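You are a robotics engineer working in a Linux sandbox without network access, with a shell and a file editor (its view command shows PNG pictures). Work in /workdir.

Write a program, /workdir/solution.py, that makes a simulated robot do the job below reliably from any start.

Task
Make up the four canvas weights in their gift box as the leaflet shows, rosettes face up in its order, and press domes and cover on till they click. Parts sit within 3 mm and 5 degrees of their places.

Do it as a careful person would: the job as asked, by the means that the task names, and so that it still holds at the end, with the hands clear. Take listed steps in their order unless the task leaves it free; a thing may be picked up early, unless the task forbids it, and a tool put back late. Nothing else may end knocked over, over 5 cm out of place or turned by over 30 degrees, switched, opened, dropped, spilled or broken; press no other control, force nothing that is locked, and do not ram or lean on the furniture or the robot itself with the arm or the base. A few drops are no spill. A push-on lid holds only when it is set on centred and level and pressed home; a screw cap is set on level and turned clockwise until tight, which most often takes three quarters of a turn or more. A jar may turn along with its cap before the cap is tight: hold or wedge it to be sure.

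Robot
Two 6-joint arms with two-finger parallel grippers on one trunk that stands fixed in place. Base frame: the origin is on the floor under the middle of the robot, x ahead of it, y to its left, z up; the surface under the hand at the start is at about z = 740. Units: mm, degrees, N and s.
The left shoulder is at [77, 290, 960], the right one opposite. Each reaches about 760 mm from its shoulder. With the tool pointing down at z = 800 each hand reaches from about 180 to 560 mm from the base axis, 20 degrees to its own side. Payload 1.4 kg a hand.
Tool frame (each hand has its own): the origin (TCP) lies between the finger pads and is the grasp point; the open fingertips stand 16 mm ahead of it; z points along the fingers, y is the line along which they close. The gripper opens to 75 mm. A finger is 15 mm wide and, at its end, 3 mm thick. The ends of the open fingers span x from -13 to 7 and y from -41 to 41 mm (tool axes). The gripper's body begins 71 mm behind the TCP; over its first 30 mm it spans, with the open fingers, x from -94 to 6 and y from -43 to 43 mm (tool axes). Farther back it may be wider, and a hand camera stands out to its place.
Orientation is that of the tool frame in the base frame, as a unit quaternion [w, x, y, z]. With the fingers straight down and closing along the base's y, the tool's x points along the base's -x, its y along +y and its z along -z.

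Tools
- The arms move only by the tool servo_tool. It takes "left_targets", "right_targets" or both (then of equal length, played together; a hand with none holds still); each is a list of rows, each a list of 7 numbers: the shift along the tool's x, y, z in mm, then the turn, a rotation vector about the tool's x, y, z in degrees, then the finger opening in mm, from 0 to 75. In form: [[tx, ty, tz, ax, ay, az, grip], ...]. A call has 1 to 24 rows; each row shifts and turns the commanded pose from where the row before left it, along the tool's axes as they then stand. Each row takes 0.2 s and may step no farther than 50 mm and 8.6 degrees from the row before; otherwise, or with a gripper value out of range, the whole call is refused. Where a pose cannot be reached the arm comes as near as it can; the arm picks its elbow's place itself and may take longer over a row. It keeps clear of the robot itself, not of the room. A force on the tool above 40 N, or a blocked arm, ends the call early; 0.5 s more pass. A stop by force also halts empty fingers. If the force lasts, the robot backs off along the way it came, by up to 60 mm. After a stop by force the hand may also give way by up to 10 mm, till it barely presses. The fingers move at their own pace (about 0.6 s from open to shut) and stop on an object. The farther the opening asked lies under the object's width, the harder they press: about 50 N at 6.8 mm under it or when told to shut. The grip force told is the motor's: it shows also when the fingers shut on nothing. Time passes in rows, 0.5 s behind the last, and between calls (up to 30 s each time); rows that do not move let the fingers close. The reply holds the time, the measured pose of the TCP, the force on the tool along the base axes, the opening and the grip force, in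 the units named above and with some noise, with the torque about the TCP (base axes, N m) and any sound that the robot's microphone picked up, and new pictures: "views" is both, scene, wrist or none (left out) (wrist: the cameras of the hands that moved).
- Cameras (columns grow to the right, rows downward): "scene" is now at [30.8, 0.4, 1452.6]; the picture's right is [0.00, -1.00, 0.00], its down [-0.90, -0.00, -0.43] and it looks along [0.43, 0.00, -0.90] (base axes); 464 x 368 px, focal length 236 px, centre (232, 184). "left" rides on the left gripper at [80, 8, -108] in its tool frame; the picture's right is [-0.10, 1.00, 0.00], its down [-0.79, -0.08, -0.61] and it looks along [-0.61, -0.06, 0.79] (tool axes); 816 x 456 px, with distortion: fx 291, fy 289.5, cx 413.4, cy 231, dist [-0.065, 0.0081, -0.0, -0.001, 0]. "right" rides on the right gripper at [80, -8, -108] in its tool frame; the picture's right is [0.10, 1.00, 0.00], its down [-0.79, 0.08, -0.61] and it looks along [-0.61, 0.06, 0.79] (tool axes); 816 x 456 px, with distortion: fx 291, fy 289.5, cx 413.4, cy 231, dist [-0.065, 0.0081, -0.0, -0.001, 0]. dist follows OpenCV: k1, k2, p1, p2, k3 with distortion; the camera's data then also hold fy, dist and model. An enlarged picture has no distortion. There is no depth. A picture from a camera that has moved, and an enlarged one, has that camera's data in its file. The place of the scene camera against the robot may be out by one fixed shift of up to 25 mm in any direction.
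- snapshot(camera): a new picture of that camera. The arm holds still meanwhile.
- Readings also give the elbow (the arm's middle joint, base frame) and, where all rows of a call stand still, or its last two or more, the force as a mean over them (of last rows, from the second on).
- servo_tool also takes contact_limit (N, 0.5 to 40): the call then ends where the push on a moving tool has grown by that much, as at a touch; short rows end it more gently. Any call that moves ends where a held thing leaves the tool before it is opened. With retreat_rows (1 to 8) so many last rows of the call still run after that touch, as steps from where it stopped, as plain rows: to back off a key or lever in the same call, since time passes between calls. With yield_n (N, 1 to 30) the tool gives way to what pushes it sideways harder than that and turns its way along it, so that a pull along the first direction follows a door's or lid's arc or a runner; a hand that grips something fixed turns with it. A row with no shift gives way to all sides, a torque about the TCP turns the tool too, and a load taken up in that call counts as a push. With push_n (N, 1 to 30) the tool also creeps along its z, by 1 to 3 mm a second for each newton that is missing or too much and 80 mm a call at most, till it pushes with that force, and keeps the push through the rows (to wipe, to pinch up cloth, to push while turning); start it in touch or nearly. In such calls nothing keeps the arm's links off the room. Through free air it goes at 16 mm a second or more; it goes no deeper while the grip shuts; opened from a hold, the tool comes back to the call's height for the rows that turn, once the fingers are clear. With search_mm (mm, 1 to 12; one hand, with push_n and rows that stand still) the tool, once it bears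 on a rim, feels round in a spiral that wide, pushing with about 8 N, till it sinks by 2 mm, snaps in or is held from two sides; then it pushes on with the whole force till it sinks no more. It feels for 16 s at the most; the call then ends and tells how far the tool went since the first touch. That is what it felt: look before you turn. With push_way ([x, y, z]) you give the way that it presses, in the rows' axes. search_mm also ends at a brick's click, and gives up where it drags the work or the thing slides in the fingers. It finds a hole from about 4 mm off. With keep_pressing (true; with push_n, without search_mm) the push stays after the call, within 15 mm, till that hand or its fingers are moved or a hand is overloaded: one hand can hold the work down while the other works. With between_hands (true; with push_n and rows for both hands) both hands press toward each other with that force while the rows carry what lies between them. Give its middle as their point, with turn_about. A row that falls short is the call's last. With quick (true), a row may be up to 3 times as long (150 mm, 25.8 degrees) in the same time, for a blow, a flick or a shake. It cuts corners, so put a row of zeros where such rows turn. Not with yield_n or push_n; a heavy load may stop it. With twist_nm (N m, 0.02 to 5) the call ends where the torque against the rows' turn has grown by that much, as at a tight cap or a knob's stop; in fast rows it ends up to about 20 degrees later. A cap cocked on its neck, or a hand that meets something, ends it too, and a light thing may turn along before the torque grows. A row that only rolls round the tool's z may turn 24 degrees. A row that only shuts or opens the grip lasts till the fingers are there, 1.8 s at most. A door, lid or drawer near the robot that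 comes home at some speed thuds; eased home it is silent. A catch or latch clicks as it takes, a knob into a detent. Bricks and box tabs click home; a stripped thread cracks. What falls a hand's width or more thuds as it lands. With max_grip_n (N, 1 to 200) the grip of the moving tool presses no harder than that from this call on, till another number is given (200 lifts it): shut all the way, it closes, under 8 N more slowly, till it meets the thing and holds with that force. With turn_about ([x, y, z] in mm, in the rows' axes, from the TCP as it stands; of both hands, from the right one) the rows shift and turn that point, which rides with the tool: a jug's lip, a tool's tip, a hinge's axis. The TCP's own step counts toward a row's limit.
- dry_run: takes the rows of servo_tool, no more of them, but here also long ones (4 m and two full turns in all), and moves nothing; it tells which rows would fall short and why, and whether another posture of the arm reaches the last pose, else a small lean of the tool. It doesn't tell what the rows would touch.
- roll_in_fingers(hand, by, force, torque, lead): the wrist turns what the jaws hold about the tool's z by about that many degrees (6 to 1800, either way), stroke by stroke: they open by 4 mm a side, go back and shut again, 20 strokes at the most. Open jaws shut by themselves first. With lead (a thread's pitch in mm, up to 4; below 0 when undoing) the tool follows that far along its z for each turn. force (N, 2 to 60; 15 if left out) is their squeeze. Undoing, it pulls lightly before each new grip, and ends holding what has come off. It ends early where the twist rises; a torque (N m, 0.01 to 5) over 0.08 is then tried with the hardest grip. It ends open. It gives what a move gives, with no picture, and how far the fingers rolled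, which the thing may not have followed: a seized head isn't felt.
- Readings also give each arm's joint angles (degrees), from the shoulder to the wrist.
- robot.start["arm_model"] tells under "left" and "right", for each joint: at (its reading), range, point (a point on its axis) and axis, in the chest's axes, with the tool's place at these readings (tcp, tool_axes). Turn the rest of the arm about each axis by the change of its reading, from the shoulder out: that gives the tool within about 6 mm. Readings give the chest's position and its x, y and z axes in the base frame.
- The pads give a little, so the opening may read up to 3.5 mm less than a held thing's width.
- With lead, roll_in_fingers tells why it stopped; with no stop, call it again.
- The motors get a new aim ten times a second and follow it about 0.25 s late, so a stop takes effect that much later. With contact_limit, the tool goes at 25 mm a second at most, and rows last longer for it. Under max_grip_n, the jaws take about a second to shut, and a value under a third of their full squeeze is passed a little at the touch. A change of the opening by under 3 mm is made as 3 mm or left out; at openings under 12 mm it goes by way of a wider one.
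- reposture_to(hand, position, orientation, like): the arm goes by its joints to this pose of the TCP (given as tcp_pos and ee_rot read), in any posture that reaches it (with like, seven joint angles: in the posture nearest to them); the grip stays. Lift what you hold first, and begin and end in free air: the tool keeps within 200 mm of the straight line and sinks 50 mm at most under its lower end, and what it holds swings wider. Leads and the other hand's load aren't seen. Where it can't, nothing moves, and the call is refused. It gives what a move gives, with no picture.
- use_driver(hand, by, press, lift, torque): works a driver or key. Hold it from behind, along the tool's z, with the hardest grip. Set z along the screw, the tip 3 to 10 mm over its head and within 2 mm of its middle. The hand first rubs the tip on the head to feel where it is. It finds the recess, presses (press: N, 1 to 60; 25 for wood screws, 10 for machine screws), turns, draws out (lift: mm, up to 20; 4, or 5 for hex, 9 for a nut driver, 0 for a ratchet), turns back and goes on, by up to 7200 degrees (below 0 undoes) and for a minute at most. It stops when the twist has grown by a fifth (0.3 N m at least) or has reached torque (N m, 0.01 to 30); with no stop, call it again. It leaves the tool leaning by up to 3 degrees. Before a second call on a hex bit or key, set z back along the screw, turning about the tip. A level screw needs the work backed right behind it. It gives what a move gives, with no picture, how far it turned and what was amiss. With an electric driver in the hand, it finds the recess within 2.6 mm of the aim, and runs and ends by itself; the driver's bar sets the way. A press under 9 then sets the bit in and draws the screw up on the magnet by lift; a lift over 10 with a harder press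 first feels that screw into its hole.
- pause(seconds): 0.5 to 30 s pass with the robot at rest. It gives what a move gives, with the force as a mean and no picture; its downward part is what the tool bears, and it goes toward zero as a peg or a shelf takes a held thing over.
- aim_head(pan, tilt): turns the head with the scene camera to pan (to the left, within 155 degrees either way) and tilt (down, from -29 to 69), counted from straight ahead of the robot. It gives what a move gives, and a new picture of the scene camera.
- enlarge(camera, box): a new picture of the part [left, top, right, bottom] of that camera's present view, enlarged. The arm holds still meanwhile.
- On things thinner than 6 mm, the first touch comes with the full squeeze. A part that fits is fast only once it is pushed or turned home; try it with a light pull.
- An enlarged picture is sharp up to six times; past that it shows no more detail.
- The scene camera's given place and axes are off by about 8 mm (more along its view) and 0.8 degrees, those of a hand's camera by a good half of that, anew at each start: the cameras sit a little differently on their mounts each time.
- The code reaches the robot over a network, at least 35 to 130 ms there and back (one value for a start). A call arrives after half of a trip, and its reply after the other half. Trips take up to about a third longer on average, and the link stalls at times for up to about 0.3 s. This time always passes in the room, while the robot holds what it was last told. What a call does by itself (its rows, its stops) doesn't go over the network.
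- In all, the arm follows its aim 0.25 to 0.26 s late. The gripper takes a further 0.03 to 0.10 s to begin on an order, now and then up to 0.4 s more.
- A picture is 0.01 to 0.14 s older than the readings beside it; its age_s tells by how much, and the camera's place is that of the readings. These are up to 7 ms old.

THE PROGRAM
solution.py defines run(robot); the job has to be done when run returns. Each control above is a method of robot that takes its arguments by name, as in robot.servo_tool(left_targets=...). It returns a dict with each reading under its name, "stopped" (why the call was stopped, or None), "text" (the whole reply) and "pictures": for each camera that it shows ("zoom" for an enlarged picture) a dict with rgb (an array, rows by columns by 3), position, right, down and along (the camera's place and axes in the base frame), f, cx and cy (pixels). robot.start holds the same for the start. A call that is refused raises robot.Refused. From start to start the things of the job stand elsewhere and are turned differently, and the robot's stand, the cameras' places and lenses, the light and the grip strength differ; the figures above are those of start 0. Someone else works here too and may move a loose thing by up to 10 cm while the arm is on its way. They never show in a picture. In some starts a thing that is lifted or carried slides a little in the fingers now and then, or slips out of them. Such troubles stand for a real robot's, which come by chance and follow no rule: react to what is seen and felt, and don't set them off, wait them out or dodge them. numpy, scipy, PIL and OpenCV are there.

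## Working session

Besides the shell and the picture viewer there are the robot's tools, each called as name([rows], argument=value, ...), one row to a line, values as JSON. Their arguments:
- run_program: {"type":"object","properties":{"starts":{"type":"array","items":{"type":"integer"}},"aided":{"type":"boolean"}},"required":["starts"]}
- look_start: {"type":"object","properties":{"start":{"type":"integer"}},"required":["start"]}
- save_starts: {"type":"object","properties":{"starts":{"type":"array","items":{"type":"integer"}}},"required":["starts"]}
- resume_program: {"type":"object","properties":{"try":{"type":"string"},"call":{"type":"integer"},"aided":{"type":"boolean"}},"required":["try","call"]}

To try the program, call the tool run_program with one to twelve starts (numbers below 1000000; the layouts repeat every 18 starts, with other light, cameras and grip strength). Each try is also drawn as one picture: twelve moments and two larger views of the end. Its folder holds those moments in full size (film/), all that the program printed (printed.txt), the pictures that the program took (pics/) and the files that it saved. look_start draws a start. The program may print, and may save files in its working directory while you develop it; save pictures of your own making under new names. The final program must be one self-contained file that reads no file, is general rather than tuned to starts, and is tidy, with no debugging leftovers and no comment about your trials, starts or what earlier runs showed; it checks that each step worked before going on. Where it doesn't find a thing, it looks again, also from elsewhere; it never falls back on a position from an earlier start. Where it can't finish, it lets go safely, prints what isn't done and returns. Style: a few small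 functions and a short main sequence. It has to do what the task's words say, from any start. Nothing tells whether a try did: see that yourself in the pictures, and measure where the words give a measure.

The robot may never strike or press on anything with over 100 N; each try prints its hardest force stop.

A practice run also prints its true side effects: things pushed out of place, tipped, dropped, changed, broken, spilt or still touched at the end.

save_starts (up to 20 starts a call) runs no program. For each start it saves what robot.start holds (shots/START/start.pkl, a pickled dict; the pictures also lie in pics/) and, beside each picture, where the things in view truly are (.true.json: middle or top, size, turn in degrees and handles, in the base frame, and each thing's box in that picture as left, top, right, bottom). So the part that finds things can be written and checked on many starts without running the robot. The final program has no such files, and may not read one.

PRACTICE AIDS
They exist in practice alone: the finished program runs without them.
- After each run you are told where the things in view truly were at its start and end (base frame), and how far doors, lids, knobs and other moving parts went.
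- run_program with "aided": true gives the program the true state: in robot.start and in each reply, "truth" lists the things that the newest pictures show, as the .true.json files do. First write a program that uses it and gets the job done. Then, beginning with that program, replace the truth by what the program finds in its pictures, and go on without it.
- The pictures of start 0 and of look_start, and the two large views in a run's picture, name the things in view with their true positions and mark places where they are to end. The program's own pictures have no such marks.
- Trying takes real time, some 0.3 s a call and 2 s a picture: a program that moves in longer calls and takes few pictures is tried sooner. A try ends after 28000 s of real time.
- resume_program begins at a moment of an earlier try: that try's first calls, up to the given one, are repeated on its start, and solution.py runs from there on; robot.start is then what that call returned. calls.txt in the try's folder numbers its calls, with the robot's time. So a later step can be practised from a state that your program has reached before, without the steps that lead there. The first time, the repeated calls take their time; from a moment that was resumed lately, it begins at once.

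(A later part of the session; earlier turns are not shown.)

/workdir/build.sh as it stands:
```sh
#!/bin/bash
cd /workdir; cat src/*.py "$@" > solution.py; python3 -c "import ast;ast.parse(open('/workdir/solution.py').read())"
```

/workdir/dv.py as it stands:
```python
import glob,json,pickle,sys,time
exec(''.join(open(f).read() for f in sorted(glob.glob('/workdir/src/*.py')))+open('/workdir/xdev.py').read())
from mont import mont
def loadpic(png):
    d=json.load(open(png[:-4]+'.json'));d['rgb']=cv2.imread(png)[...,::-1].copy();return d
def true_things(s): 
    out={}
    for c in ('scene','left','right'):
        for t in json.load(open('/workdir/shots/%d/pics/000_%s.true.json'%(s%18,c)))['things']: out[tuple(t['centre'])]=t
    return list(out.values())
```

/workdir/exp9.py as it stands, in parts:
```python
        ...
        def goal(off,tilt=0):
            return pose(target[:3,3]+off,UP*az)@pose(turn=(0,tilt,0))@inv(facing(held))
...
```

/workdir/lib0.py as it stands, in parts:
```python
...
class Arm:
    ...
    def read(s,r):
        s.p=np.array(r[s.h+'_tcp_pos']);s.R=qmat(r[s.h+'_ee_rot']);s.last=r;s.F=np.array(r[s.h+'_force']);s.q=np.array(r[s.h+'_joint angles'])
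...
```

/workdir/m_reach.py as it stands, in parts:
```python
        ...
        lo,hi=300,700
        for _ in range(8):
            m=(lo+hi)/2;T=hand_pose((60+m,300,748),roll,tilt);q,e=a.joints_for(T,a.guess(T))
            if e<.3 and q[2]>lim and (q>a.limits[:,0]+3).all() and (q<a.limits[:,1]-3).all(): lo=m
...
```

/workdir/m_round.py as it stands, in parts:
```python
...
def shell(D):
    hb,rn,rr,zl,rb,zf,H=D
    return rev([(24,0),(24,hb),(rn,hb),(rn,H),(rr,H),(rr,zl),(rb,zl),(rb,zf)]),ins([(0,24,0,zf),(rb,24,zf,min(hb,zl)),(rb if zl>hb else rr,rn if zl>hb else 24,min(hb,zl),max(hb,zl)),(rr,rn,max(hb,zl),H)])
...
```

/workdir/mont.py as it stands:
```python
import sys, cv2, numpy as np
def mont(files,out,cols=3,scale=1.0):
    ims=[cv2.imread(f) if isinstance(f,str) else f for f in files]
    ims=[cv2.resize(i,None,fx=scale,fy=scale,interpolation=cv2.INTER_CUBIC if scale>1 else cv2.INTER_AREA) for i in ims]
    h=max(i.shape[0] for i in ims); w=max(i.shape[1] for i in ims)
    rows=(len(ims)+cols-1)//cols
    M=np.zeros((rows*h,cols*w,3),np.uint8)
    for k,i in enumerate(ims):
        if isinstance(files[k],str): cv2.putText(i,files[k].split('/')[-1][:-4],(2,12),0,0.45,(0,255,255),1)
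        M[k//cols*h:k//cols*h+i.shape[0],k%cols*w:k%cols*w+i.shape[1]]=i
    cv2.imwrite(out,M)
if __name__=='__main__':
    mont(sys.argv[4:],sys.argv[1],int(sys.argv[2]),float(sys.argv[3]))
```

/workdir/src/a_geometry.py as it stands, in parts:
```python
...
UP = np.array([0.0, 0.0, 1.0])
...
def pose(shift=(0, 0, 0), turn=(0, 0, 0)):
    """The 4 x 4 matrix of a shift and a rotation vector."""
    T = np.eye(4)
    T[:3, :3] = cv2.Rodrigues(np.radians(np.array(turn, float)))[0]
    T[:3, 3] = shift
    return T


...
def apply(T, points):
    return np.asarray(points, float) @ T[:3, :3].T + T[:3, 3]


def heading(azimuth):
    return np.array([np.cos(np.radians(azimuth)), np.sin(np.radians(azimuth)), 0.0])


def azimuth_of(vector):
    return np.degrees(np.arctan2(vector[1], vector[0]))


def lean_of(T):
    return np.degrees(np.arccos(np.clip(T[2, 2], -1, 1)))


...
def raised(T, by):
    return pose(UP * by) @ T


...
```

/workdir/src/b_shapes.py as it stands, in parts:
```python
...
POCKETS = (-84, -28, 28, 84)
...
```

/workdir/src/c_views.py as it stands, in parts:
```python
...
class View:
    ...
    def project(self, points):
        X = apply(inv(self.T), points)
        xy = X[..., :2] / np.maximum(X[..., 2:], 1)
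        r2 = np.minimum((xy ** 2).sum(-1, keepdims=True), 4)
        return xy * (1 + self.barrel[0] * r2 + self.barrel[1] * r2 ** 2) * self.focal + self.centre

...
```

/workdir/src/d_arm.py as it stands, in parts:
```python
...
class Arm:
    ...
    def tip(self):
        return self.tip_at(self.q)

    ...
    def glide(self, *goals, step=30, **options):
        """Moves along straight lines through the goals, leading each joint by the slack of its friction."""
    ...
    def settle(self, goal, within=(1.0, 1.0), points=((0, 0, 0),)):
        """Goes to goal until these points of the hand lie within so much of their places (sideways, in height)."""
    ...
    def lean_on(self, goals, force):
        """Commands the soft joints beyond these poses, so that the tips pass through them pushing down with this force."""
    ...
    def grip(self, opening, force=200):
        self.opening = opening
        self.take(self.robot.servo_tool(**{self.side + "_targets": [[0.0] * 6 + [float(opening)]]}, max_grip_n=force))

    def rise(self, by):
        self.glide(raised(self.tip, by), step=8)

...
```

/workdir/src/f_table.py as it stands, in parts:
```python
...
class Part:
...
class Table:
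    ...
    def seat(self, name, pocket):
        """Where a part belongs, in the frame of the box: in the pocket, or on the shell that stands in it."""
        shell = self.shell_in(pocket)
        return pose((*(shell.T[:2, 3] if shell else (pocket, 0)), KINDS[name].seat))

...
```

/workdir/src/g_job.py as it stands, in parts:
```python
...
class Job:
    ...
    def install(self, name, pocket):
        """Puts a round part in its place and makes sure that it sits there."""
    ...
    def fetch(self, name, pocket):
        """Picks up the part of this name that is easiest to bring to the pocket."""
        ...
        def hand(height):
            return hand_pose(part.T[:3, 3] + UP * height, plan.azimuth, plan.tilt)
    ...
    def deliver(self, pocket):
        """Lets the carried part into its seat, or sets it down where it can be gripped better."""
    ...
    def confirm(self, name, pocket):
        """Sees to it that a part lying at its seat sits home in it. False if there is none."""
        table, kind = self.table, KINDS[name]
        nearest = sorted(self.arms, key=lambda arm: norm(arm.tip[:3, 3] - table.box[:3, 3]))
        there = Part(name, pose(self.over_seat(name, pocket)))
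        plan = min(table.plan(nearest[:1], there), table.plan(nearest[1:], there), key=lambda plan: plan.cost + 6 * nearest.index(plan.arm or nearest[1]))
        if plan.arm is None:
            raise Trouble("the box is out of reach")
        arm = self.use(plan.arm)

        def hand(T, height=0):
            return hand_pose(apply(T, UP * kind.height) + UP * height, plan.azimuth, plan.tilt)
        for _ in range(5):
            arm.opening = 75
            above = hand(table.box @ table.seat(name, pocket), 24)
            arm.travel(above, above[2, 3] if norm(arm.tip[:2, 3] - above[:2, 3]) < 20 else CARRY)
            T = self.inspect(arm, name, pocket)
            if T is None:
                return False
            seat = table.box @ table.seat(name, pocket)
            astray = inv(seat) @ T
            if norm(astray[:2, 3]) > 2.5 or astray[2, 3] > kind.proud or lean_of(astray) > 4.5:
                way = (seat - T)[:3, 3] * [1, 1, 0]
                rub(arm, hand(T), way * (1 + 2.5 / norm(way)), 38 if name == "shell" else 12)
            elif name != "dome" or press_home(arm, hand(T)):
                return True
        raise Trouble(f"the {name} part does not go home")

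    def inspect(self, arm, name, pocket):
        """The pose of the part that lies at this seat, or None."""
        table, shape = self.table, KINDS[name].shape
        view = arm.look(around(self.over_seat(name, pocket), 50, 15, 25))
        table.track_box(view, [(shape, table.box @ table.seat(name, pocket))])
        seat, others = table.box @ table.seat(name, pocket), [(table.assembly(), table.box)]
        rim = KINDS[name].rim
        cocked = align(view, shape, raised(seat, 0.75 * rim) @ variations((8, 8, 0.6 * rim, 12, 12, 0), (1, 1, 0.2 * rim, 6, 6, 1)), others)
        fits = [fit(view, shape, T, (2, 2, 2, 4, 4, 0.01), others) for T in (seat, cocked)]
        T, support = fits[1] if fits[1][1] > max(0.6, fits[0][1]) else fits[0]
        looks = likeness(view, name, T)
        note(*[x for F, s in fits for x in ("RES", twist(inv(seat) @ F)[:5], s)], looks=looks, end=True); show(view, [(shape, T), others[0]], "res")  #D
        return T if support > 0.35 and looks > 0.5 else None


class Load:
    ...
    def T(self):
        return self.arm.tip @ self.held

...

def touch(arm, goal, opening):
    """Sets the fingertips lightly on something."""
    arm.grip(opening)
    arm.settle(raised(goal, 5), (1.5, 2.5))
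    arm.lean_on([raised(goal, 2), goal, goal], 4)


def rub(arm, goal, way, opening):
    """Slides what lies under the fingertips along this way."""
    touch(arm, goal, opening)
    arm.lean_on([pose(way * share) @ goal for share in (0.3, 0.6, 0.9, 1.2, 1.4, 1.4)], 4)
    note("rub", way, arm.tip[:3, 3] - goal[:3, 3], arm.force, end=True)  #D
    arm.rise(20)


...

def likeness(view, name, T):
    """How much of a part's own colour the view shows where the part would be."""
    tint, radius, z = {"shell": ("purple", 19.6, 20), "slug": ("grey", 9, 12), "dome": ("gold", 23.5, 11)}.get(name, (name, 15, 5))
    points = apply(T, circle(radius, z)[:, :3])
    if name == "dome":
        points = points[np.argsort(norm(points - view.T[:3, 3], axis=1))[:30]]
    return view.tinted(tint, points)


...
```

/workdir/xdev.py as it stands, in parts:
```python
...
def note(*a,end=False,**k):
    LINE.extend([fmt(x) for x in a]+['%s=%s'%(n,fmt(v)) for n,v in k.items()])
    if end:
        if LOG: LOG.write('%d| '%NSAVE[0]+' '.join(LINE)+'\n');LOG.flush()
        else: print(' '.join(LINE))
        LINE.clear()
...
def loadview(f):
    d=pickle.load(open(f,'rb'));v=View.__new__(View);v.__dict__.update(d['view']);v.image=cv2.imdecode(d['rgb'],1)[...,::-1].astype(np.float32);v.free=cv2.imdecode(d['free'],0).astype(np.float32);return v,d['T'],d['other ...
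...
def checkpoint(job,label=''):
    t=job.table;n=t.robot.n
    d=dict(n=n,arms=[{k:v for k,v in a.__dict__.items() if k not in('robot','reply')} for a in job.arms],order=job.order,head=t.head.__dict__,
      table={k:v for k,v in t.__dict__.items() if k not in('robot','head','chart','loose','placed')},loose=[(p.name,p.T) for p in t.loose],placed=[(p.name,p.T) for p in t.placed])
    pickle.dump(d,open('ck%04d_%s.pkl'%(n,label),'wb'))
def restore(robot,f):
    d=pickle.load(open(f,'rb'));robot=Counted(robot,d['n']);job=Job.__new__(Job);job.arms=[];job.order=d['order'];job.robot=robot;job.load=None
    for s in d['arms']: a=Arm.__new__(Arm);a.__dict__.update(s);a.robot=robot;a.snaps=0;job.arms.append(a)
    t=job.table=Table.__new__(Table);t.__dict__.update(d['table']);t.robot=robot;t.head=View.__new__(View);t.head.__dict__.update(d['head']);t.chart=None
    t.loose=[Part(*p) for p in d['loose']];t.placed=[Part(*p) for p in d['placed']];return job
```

View /tmp/m.jpg

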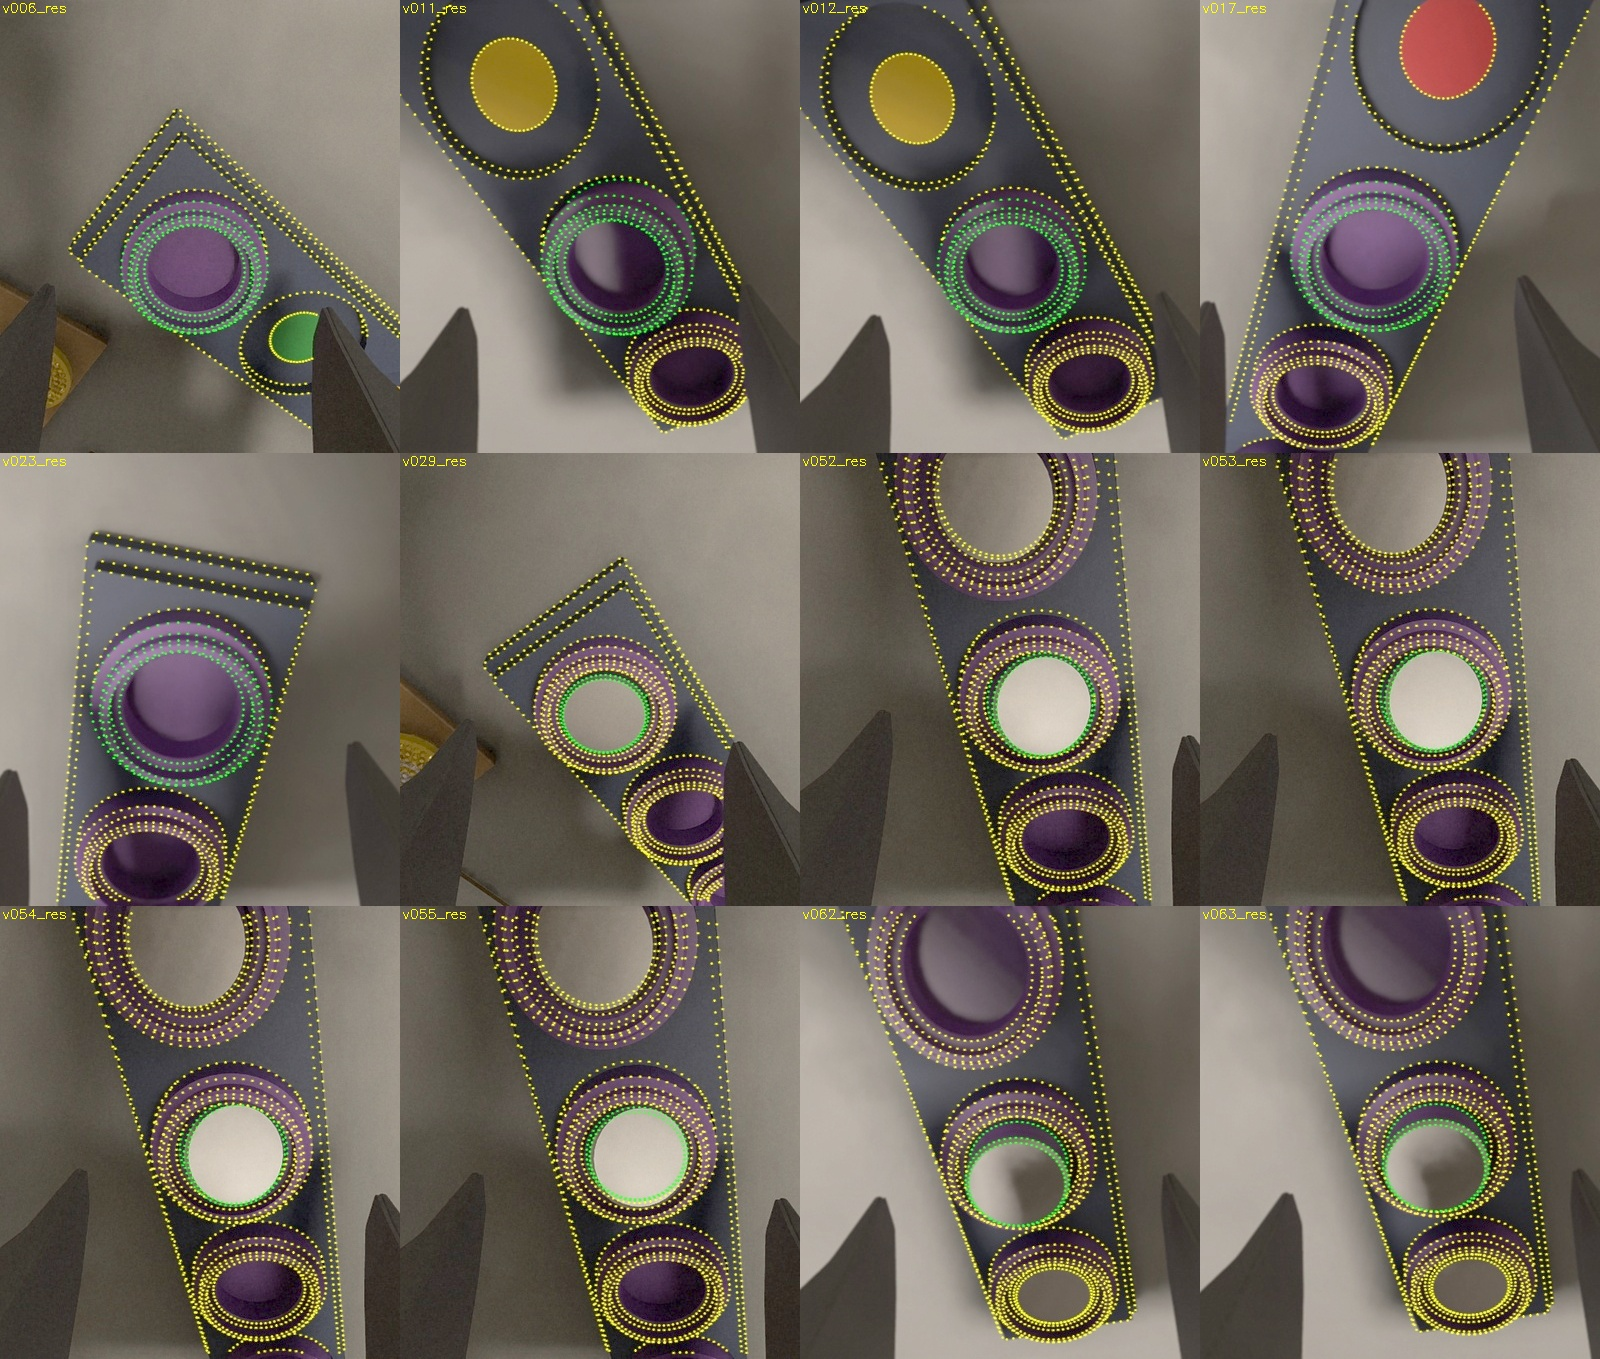

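```bash
cd /workdir
python3 - <<'E'
s=open('src/g_job.py').read()
s=s.replace('''        T, support = fits[1] if fits[1][1] > max(0.6, fits[0][1]) else fits[0]
        looks = likeness(view, name, T)
''','''        T = fits[0][0] if fits[0][1] > min(0.6, fits[1][1] - 0.1) else fits[1][0]
        looks = max(likeness(view, name, T), likeness(view, name, seat))
''')
s=s.replace("return T if support > 0.35 and looks > 0.5 else None","return T if looks > 0.4 else None")
s=s.replace('''                way = (seat - T)[:3, 3] * [1, 1, 0]
                rub(arm, hand(T), way * (1 + 2.5 / norm(way)), 38 if name == "shell" else 12)
''','''                DEV["fix"](arm, hand, T, seat, kind, _)
''').replace("for _ in range(5):\n            arm.opening = 75","for _ in range(8):\n            arm.opening = 75")
open('src/g_job.py','w').write(s)
E
ls runs/028_start15/ck*; cat > exp19.py <<'E'
import glob
def fix(arm,hand,T,seat,kind,n):
    low=T[:3,2]*[1,1,0];low=low/norm(low) if lean_of(T)>3 else (seat-T)[:3,3]*[1,1,0]/norm((seat-T)[:2,3])
    high=T@pose(inv(T)[:3,:3]@(-low*(kind.radius-5)))
    m=(n+DEV['m'])%4;G=hand(high if m in(0,3) else T)
    touch(arm,G,0)
    if m==0: arm.lean_on([G]*2,8);arm.lean_on([G]*3,14)
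    if m==1: arm.lean_on([pose(5*heading(azimuth_of(low)+a))@G for a in range(0,721,45)],4)
    if m==2: arm.lean_on([pose(low*d)@G for d in (2,4,6,8,8)],4)
    if m==3: arm.lean_on([pose(low*d)@G for d in (2,4,6,8,8)],8)
    note('fix',m,arm.tip[:3,3]-G[:3,3],arm.force,end=True);arm.lean_on([arm.tip],0);arm.rise(20)
def run(robot):
    job=restore(robot,glob.glob('/workdir/runs/028_start15/ck*shell.pkl')[0]);t=job.table;DEV['fix']=fix
    for stage in ('slug','disc','dome'):
        for k,x in enumerate(POCKETS):
            name=job.order[k] if stage=='disc' else stage;DEV['m']=k
            DEV['off']=heading(100*k+40*len(stage))*{'disc':(3,3.5,4,5),'slug':(4,4.5,5,4),'dome':(0,3,4,5)}[stage][k]+UP*(5*(stage=='slug'))
            job.fetch(name,x);job.deliver(x);assert job.confirm(name,x);t.placed.append(Part(name,t.seat(name,x)))
        checkpoint(job,stage)
E
./build.sh xdev.py exp19.py
```

```text
runs/028_start15/ck0172_shell.pkl
```

resume_program(try="028_start15", call=172)

```text
start 15: the program crashed; ended at 391 s after 111 calls; force stops 0; side effects: none; picture: runs/029_start15/film.png
truly, at the start (base frame, mm): gift box base middle [415.0, 11.0, 748.0], turned -92.0 degrees; weight shell middle [260.0, 212.0, 750.0], turned 125.0 degrees; steel slug middle [593.0, 257.0, 746.0], turned -149.0 degrees; rosette disc middle [565.0, -161.0, 757.0], turned -87.0 degrees; weight shell middle [322.0, 121.0, 750.0], turned -41.0 degrees; steel slug middle [277.0, 41.0, 746.0], turned -21.0 degrees; rosette disc middle [492.0, -95.0, 757.0], turned -87.0 degrees; weight shell middle [283.0, -28.0, 750.0], turned 59.0 degrees; steel slug middle [403.0, 191.0, 746.0], turned -62.0 degrees; rosette disc middle [562.0, -92.0, 757.0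], turned -87.0 degrees; weight shell middle [422.0, 270.0, 750.0], turned -89.0 degrees; steel slug middle [286.0, 310.0, 746.0], turned -24.0 degrees; rosette disc middle [495.0, -165.0, 757.0], turned -87.0 degrees; gold-rimmed dome middle [456.0, -326.0, 749.0], turned -40.0 degrees; gold-rimmed dome middle [243.0, -271.0, 749.0], turned -101.0 degrees; gold-rimmed dome middle [370.0, -180.0, 749.0], turned -18.0 degrees
truly, at the end (base frame, mm): gift box base middle [414.0, 10.0, 748.0], turned -92.0 degrees; weight shell middle [415.0, 38.0, 760.0], turned 83.0 degrees; steel slug middle [593.0, 257.0, 746.0], turned -149.0 degrees; rosette disc middle [565.0, -161.0, 757.0], turned -87.0 degrees; weight shell middle [413.0, -18.0, 760.0], turned -123.0 degrees; steel slug middle [410.0, -74.0, 766.0], turned -36.0 degrees; rosette disc middle [492.0, -95.0, 757.0], turned -87.0 degrees; weight shell middle [410.0, -74.0, 760.0], turned 42.0 degrees; steel slug middle [403.0, 191.0, 746.0], turned -62.0 degrees; rosette disc middle [562.0, -92.0, 757.0], turned -87.0 degrees; weight shell middle [417.0, 94.0, 760.0], turned -159.0 degrees; steel slug middle [286.0, 310.0, 746.0], turned -24.0 degrees; rosette disc middle [495.0, -165.0, 757.0], turned -87.0 degrees; gold-rimmed dome middle [243.0, -271.0, 749.0], turned -101.0 degrees; gold-rimmed dome middle [370.0, -180.0, 749.0], turned -18.0 degrees; box cover middle [557.0, 75.0, 760.0], turned -88.0 degrees
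Traceback (most recent call last):
  File "solution.py", line 1240, in run
    job.fetch(name,x);job.deliver(x);assert job.confirm(name,x);t.placed.append(Part(name,t.seat(name,x)))
                                            ~~~~~~~~~~~^^^^^^^^
  File "solution.py", line 1080, in confirm
    raise Trouble(f"the {name} part does not go home")
<run_path>.Trouble: the slug part does not go home
```

```bash
cd /workdir; R=$(ls -d runs/* | tail -1); grep -E 'TROUBLE|==|RES|fix|snap' $R/log.txt | sed 's/box=.*moved=[^R]*//' | cut -c1-200 | head -70
```

```text
0| == slug -84 right 0.14 0 57
6| RES [0.1 0.0 1.1 -1.4 -2.3] 0.40 RES [-3.3 5.1 14.4 0.1 -10.4] 0.59 looks=0.98
7| fix 0 [-2.6 -2.7 -7.6] [0.3 1.0 14.1]
7| RES [-0.4 -0.1 0.6 -1.7 -0.4] 0.42 RES [-2.4 1.2 12.8 -11.2 -12.0] 0.67 looks=1.00
8| fix 1 [-0.6 -3.0 -6.2] [2.1 1.7 5.5]
8| RES [-0.3 0.2 1.1 -1.3 -1.1] 0.38 RES [-2.2 1.1 12.4 -10.7 -12.4] 0.64 looks=1.00
9| fix 2 [0.3 -2.5 -4.9] [2.7 1.3 5.9]
9| RES [-0.3 0.1 0.8 -1.6 -0.6] 0.34 RES [-2.8 5.1 14.4 1.7 -12.0] 0.60 looks=1.00
10| fix 3 [-1.2 -3.7 -4.8] [2.1 2.2 10.2]
10| RES [-0.3 0.1 1.0 -1.6 -1.1] 0.40 RES [-0.9 0.7 9.8 -11.8 -12.4] 0.64 looks=1.00
11| fix 0 [-1.4 -2.3 -6.0] [-0.6 -0.1 12.8]
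11| RES [-0.3 0.2 1.1 -1.4 -1.3] 0.38 RES [-0.8 0.7 9.8 -11.8 -12.8] 0.61 looks=1.00
12| fix 1 [-0.0 -2.9 -3.7] [3.5 1.8 7.1]
12| RES [-0.2 0.2 0.9 -1.3 -1.0] 0.41 RES [-2.4 1.1 13.1 -11.1 -12.4] 0.63 looks=1.00
13| fix 2 [-2.4 -2.4 -5.3] [1.8 1.7 6.1]
13| RES [-0.1 0.2 0.9 -1.3 -1.1] 0.38 RES [-3.2 4.7 14.7 -0.2 -11.5] 0.54 looks=1.00
14| fix 3 [-1.4 -3.7 -5.5] [2.7 2.5 11.6]
```

```bash
cd /workdir && cat > m_raw.py <<'E'
from dv import *
ims=[]
for f in sys.argv[4:]:
    v,Ts,_=loadview(f);im=(255*(v.image[...,::-1]/255.)**.7).astype(np.uint8);k=int(sys.argv[2]);c=v.project(apply(Ts[0],(0,0,8))).astype(int) if Ts else v.size//2
    x0,y0=np.clip(c-k,0,np.maximum(v.size-2*k,0));im=cv2.resize(im[y0:y0+2*k,x0:x0+2*k],None,fx=float(sys.argv[3]),fy=float(sys.argv[3]),interpolation=cv2.INTER_CUBIC);cv2.putText(im,f.split('/')[-1][:-4],(2,12),0,.45,(0,255,255),1);ims.append(im)
mont(ims,'/tmp/m.jpg',int(sys.argv[1]))
E
python3 m_raw.py 4 95 2 runs/029_start15/v00{6,7,8}*.pkl runs/029_start15/v014*.pkl runs/028_start15/v0{29,52,55,62}_*.pkl
```

```text
(no output)
```

View /tmp/m.jpg

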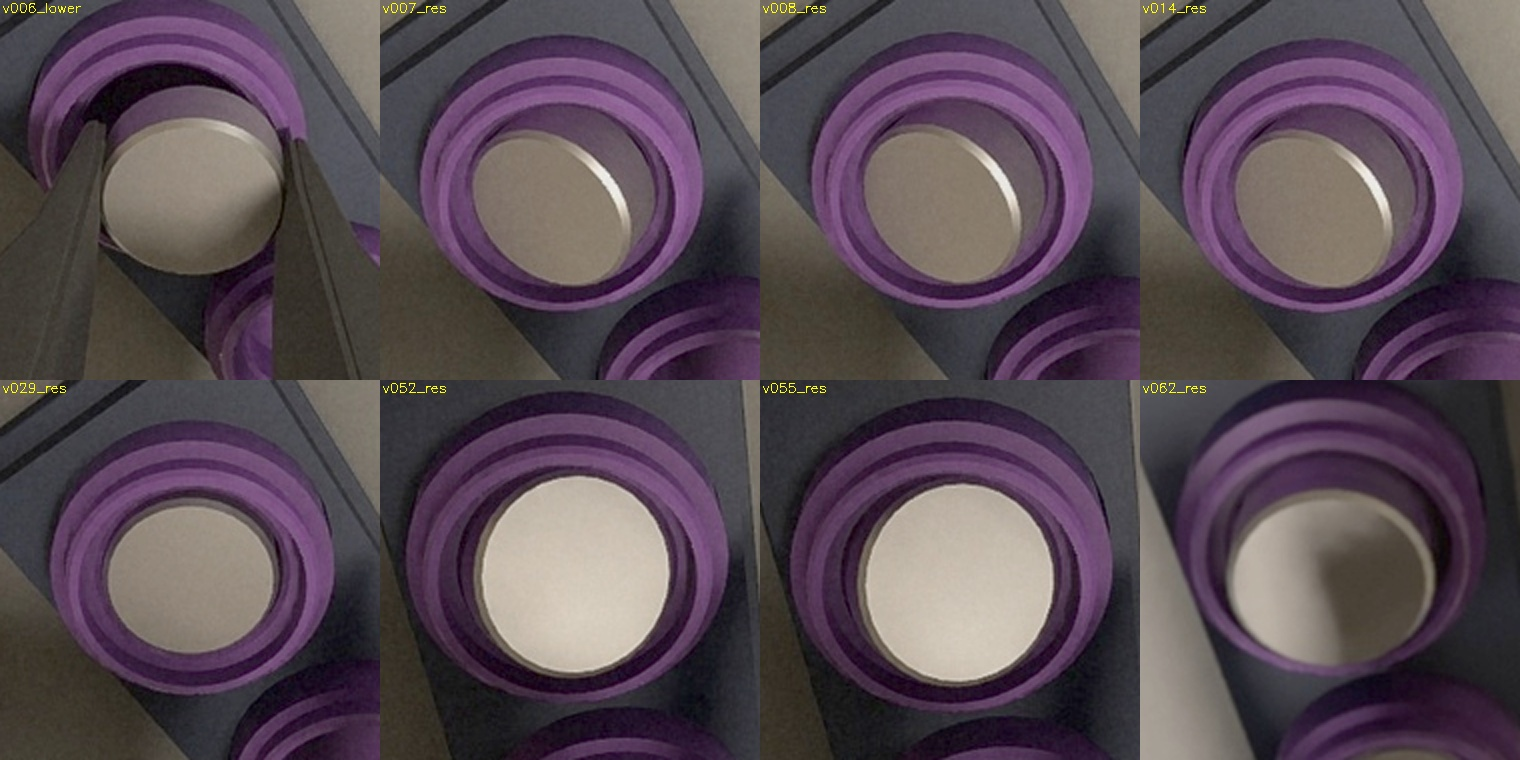

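```bash
cd /workdir
python3 - <<'E'
s=open('src/g_job.py').read()
s=s.replace('''                DEV["fix"](arm, hand, T, seat, kind, _)
''','''                way = heading(azimuth_of((seat - T)[:3, 3]))
                rub(arm, pose(-19 * way * (name == "shell")) @ hand(T), way * (3 + norm(astray[:2, 3])))
''').replace("for _ in range(8):\n            arm.opening = 75","for _ in range(5):\n            arm.opening = 75")
a=s.index("def touch(");b=s.index("def likeness(")
s=s[:a]+'''def touch(arm, goal):
    """Sets the fingertips lightly on something."""
    arm.grip(12)
    arm.settle(raised(goal, 6), (1.5, 2.5))
    arm.lean_on([raised(goal, 3), goal, goal], 4)


def rub(arm, goal, way):
    """Slides what lies under the fingertips along this way."""
    touch(arm, goal)
    arm.lean_on([pose(way * share) @ goal for share in (0.3, 0.6, 0.9, 1.2, 1.4, 1.4)], 4)
    note("rub", way, arm.tip[:3, 3] - goal[:3, 3], arm.force, end=True)  #D
    arm.rise(20)


def press_home(arm, goal):
    """Presses on a part harder and harder until it clicks."""
    snaps = arm.snaps
    touch(arm, goal)
    for force in range(8, 33, 3):
        if arm.snaps == snaps:
            arm.lean_on([goal] * 3, force)
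            note(force, arm.force[2])  #D
    note(arm.tip[:3, 3] - goal[:3, 3], end=True)  #D
    arm.lean_on([goal] * 2, 2)
    arm.glide(raised(goal, 25), step=8)
    return arm.snaps > snaps


'''+s[b:]
open('src/g_job.py','w').write(s)
E
cat > exp19.py <<'E'
import glob
def run(robot):
    job=restore(robot,glob.glob('/workdir/runs/028_start15/ck*shell.pkl')[0]);t=job.table
    dl=job.deliver
    def deliver(p):
        try: dl(p)
        finally: DEV['off']=0
    job.deliver=deliver
    for stage in ('slug','disc','dome'):
        for k,x in enumerate(POCKETS):
            name=job.order[k] if stage=='disc' else stage
            DEV['off']=heading(100*k+40*len(stage))*{'disc':(2,3,4,5),'slug':(0,0,1.5,2),'dome':(0,2,3,5)}[stage][k]
            job.install(name,x)
        checkpoint(job,stage)
E
./build.sh xdev.py exp19.py
```

```text
(no output)
```

resume_program(try="028_start15", call=172)

```text
start 15: the program crashed; ended at 1520 s after 839 calls; force stops 0; side effects: none; picture: runs/030_start15/film.png
truly, at the start (base frame, mm): gift box base middle [415.0, 11.0, 748.0], turned -92.0 degrees; weight shell middle [260.0, 212.0, 750.0], turned 125.0 degrees; steel slug middle [593.0, 257.0, 746.0], turned -149.0 degrees; rosette disc middle [565.0, -161.0, 757.0], turned -87.0 degrees; weight shell middle [322.0, 121.0, 750.0], turned -41.0 degrees; steel slug middle [277.0, 41.0, 746.0], turned -21.0 degrees; rosette disc middle [492.0, -95.0, 757.0], turned -87.0 degrees; weight shell middle [283.0, -28.0, 750.0], turned 59.0 degrees; steel slug middle [403.0, 191.0, 746.0], turned -62.0 degrees; rosette disc middle [562.0, -92.0, 757.0], turned -87.0 degrees; weight shell middle [422.0, 270.0, 750.0], turned -89.0 degrees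; steel slug middle [286.0, 310.0, 746.0], turned -24.0 degrees; rosette disc middle [495.0, -165.0, 757.0], turned -87.0 degrees; gold-rimmed dome middle [456.0, -326.0, 749.0], turned -40.0 degrees; gold-rimmed dome middle [243.0, -271.0, 749.0], turned -101.0 degrees; gold-rimmed dome middle [370.0, -180.0, 749.0], turned -18.0 degrees
truly, at the end (base frame, mm): gift box base middle [405.0, 4.0, 748.0], turned -90.0 degrees; weight shell middle [405.0, 32.0, 760.0], turned 84.0 degrees; rosette disc middle [404.0, 88.0, 769.0], turned -55.0 degrees; weight shell middle [404.0, -25.0, 760.0], turned -124.0 degrees; steel slug middle [404.0, -81.0, 760.0], turned -28.0 degrees; rosette disc middle [404.0, 32.0, 769.0], turned -59.0 degrees; weight shell middle [404.0, -81.0, 760.0], turned 39.0 degrees; steel slug middle [404.0, -24.0, 760.0], turned -160.0 degrees; rosette disc middle [405.0, -25.0, 769.0], turned -53.0 degrees; weight shell middle [405.0, 88.0, 760.0], turned -154.0 degrees; rosette disc middle [404.0, -81.0, 769.0], turned -86.0 degrees; gold-rimmed dome middle [404.0, -81.0, 775.0], turned 12.0 degrees; gold-rimmed dome middle [405.0, 32.0, 775.0], turned -174.0 degrees; gold-rimmed dome middle [403.0, 98.0, 775.0], turned 15.0 degrees; gold-rimmed dome middle [404.0, -25.0, 775.0], turned -60.0 degrees; box cover middle [557.0, 75.0, 760.0], turned -88.0 degrees
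Traceback (most recent call last):
  File "solution.py", line 1236, in run
    job.install(name,x)
    ~~~~~~~~~~~^^^^^^^^
  File "solution.py", line 944, in install
    raise Trouble(f"the {name} part does not get into its place")
<run_path>.Trouble: the dome part does not get into its place
```

```bash
cd /workdir; R=$(ls -d runs/* | tail -1); grep -E 'TROUBLE|==|RES|rub|snap|\| 8 ' $R/log.txt | sed 's/box=.*moved=[^R]*//' | cut -c1-200 | head -70; ls $R/ck*
```

```text
0| == slug -84 right 0.14 0 57
6| RES [-0.3 0.3 0.9 -1.5 -1.8] 0.75 RES [-1.7 1.3 2.2 0.9 1.6] 0.77 looks=1.00
7| == slug -28 left 0.72 0 -19
15| RES [-1.5 0.6 1.7 -1.8 3.9] 0.47 RES [-2.8 0.0 1.5 -9.3 10.2] 0.58 looks=1.00
16| rub [0.5 5.8 0.0] [-2.3 3.3 -1.6] [0.7 -2.5 7.0]
16| RES [0.3 0.2 0.8 -0.5 -0.5] 0.77 RES [2.0 0.0 3.7 5.5 0.2] 0.62 looks=1.00
17| == slug 28 left 2.17 20 -6
27| TROUBLE the slug part does not come to rest over its seat
29| RES [-0.1 0.8 0.4 -0.1 -1.3] 0.75 RES [2.4 2.1 4.6 -0.2 0.4] 0.68 looks=1.00
30| == slug 84 left 0.16 0 0
36| RES [0.0 1.1 0.4 -0.2 -0.7] 0.71 RES [2.2 2.5 4.3 -1.0 0.4] 0.63 looks=1.00
37| == blue -84 right 0.41 0 46
42| RES [-0.4 0.3 1.2 -0.0 -1.8] 0.95 RES [1.2 0.1 0.9 0.1 -4.8] 0.79 looks=1.00
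43| == green -28 right 2.64 20 21
49| RES [-0.5 0.3 1.6 -1.0 -2.0] 1.00 RES [0.5 -0.8 1.5 -4.9 0.5] 0.82 looks=1.00
50| == yellow 28 right 1.15 10 24
55| RES [0.3 -0.1 0.9 -1.5 0.6] 0.67 RES [-1.4 -3.7 1.9 -7.3 3.9] 0.83 looks=0.91
56| == red 84 right 2.01 20 14
61| RES [-1.1 0.2 0.5 -0.7 -0.5] 0.75 RES [1.9 2.2 3.8 -0.1 -12.3] 0.78 looks=0.90
62| == dome -84 right 0.15 0 -5
67| RES [-0.1 -0.1 0.0 0.1 -0.6] 0.91 RES [-0.1 -0.1 0.1 0.3 -0.5] 0.92 looks=0.94
68| 8 9.80 11 13.90 14 17.40 17 18.60 heard=snap 20 23.60 [-1.6 -3.6 -4.1]
68| == dome -28 right 0.15 0 -3
73| RES [0.0 -0.1 -0.2 0.3 -0.6] 0.91 RES [-0.1 -0.0 -0.0 0.4 -0.4] 0.90 looks=0.91
74| 8 9.40 11 14.30 14 15.90 heard=snap 17 20.00 [-1.7 -3.2 -3.5]
74| == dome 28 right 3.35 -12 7
80| RES [-0.5 0.2 -0.6 0.8 1.2] 0.80 RES [-0.4 0.3 -0.3 2.0 0.8] 0.85 looks=0.98
81| 8 10.60 11 13.60 14 16.80 heard=snap 17 21.50 [-1.2 -5.5 -4.2]
81| == dome 84 right 2.15 20 20
85| loc=[2.6 -1.8 -2.6] z=-2.64 sup=0.61 looks=0.94 loc=[-1.0 2.8 0.9] z=-1.75 sup=0.56 looks=0.78 loc=[0.0 1.8 -0.2] z=-1.91 sup=0.58 looks=0.84 loc=[-0.2 2.1 -0.8] z=-2.70 sup=0.44 looks=0.79 TROUBL
85| == dome 84 right 2.15 20 21
92| RES [-0.3 0.4 0.9 0.5 0.3] 0.45 RES [0.7 1.9 3.3 -6.4 0.2] 0.50 looks=0.23
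93| TROUBLE no dome part is in sight
93| RES [-0.2 0.0 0.8 -0.7 -0.6] 0.47 RES [2.0 0.7 0.7 -5.5 0.1] 0.49 looks=0.23
94| TROUBLE no dome part is in sight
94| RES [-0.7 0.4 1.4 0.0 -0.2] 0.54 RES [1.1 2.1 1.4 -5.9 0.9] 0.50 looks=0.23
95| TROUBLE no dome part is in sight
95| RES [-0.2 0.3 0.4 0.6 0.4] 0.51 RES [1.4 2.0 1.2 -6.3 0.7] 0.45 looks=0.24
96| TROUBLE no dome part is in sight
96| RES [-0.3 0.5 0.8 1.1 0.3] 0.50 RES [0.9 2.1 1.7 -5.7 0.8] 0.45 looks=0.24
97| TROUBLE no dome part is in sight
97| RES [-0.3 0.6 0.8 1.4 -0.1] 0.54 RES [1.7 1.0 0.9 -6.3 1.7] 0.45 looks=0.25
98| TROUBLE no dome part is in sight
98| RES [-0.5 0.4 1.2 -0.0 -0.1] 0.48 RES [0.9 2.1 1.7 -5.4 0.8] 0.40 looks=0.26
99| TROUBLE no dome part is in sight
99| RES [-0.6 0.6 1.1 1.1 0.3] 0.54 RES [0.9 2.0 1.8 -5.0 1.2] 0.40 looks=0.24
100| TROUBLE no dome part is in sight
100| RES [-0.2 0.3 0.8 0.1 -0.1] 0.45 RES [2.0 1.1 0.4 -5.4 0.4] 0.45 looks=0.23
101| TROUBLE no dome part is in sight
101| RES [-0.5 0.5 1.0 0.7 0.2] 0.52 RES [2.1 1.1 0.5 -5.7 0.5] 0.48 looks=0.24
102| TROUBLE no dome part is in sight
runs/030_start15/ck0432_slug.pkl
runs/030_start15/ck0580_disc.pkl
```

```bash
cd /workdir && R=runs/030_start15; sed -n '/== slug -28/,/== slug 84/p' $R/log.txt | cut -c1-190; python3 m_raw.py 5 100 1.5 $R/v0{14,15,16,26,27,56,62,84,85,93}_*.pkl
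```

```text
7| == slug -28 left 0.72 0 -19
9| loc=[-2.6 0.3 -0.9] z=-0.87 sup=0.75 looks=1.00 loc=[-0.8 0.7 1.1] z=0.24 sup=0.80 looks=1.00 miss=[0.5 -0.9 -0.6] w=29.00
9| held=[0.2 -0.0 0.1 0.9] sup=0.81 held=[-0.3 -0.4 1.1 -0.0] sup=0.81 box=0.64 moved=[-1.1 0.0 0.3] shell=[0.4 -0.1] s=0.74 miss=[-2.0 -1.9 17.0]
10| held=[-0.3 0.5 0.8 -0.5] sup=0.92 box=0.64 moved=[1.1 0.9 -0.0] shell=[0.0 -0.5] s=0.72 miss=[-1.3 -1.6 1.7]
11| held=[0.1 -0.3 0.5 0.4] sup=0.87 box=0.71 moved=[0.7 0.9 0.1] shell=[0.0 -0.6] s=0.76 miss=[-0.9 -1.4 2.2]
12| held=[0.2 0.3 -0.4 -0.0] sup=0.92 box=0.70 moved=[0.6 0.4 -0.0] shell=[0.2 -0.6] s=0.74 miss=[-0.9 -1.3 2.3]
13| held=[0.0 -0.2 -0.1 -0.3] sup=0.92 box=0.63 moved=[-3.0 0.3 -0.2] shell=[0.8 -0.1] s=0.69 miss=[2.2 -0.4 1.8]
14| held=[-0.0 -0.2 0.6 -0.1] sup=0.88 box=0.70 moved=[-0.3 0.1 0.4] shell=[0.7 0.1] s=0.73 miss=[1.1 0.2 2.1]
15| box=0.61 moved=[-2.9 -1.6 -0.3] RES [-1.5 0.6 1.7 -1.8 3.9] 0.47 RES [-2.8 0.0 1.5 -9.3 10.2] 0.58 looks=1.00
16| rub [0.5 5.8 0.0] [-2.3 3.3 -1.6] [0.7 -2.5 7.0]
16| box=0.60 moved=[1.0 2.4 0.4] RES [0.3 0.2 0.8 -0.5 -0.5] 0.77 RES [2.0 0.0 3.7 5.5 0.2] 0.62 looks=1.00
17| == slug 28 left 2.17 20 -6
19| loc=[-1.3 3.8 0.3] z=0.32 sup=0.90 looks=1.00 loc=[0.0 0.2 0.2] z=0.53 sup=0.94 looks=0.95 miss=[1.3 -0.1 0.8] w=29.00
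19| held=[-0.1 -0.0 0.4 0.1] sup=0.95 held=[-0.3 -0.8 0.4 0.5] sup=0.98 box=0.74 moved=[-2.3 -1.1 -0.6] shell=[-0.2 -0.2] s=0.74 miss=[-0.0 0.8 16.3]
20| held=[2.8 0.3 -2.0 -1.8] sup=0.80 box=0.71 moved=[4.6 -2.1 0.3] shell=[0.1 0.8] s=0.78 miss=[-1.6 -0.1 -0.8]
21| held=[-1.6 0.2 1.5 0.9] sup=0.98 box=0.69 moved=[-3.3 0.1 -0.4] shell=[0.4 0.3] s=0.73 miss=[1.8 0.9 3.4]
22| held=[-0.8 -0.1 -0.2 0.3] sup=0.95 box=0.65 moved=[-1.3 -0.8 -0.5] shell=[0.0 -0.0] s=0.74 miss=[1.8 1.1 3.2]
23| held=[0.1 0.4 0.1 0.2] sup=0.96 box=0.72 moved=[-0.7 -0.8 -0.2] shell=[-0.1 -0.1] s=0.73 miss=[2.1 0.6 3.1]
24| held=[0.3 0.1 -0.1 0.1] sup=0.98 box=0.72 moved=[-0.8 -1.4 -0.9] shell=[-0.2 -0.1] s=0.76 miss=[2.2 0.5 3.4]
25| held=[-0.1 -0.1 0.1 0.1] sup=0.97 box=0.70 moved=[-1.3 -1.6 -0.6] shell=[-0.2 -0.0] s=0.74 miss=[2.4 0.2 3.6]
26| held=[0.2 0.0 0.1 -0.1] sup=0.92 box=0.71 moved=[-2.0 -1.3 -1.4] shell=[-0.3 -0.0] s=0.77 miss=[2.6 0.0 4.0]
27| TROUBLE the slug part does not come to rest over its seat
27| BOX=[-0.2 2.2 3.3] map re552,-174 ye481,-107 gr551,-104 bl482,-177 do357,-189 do228,-277 do354,-319 do440,-335 sl283,302
27| held=[-0.8 -0.1 0.2 0.3] sup=0.93 box=0.73 moved=[-0.7 -0.5 0.5] shell=[-0.0 0.3] s=0.76 miss=[-3.9 1.1 14.8]
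28| held=[0.1 -0.1 -0.1 -0.8] sup=0.82 box=0.74 moved=[1.1 -1.3 0.2] shell=[0.3 0.5] s=0.42 miss=[-0.4 0.3 1.9]
29| box=0.71 moved=[-3.3 1.0 0.6] RES [-0.1 0.8 0.4 -0.1 -1.3] 0.75 RES [2.4 2.1 4.6 -0.2 0.4] 0.68 looks=1.00
30| == slug 84 left 0.16 0 0
```

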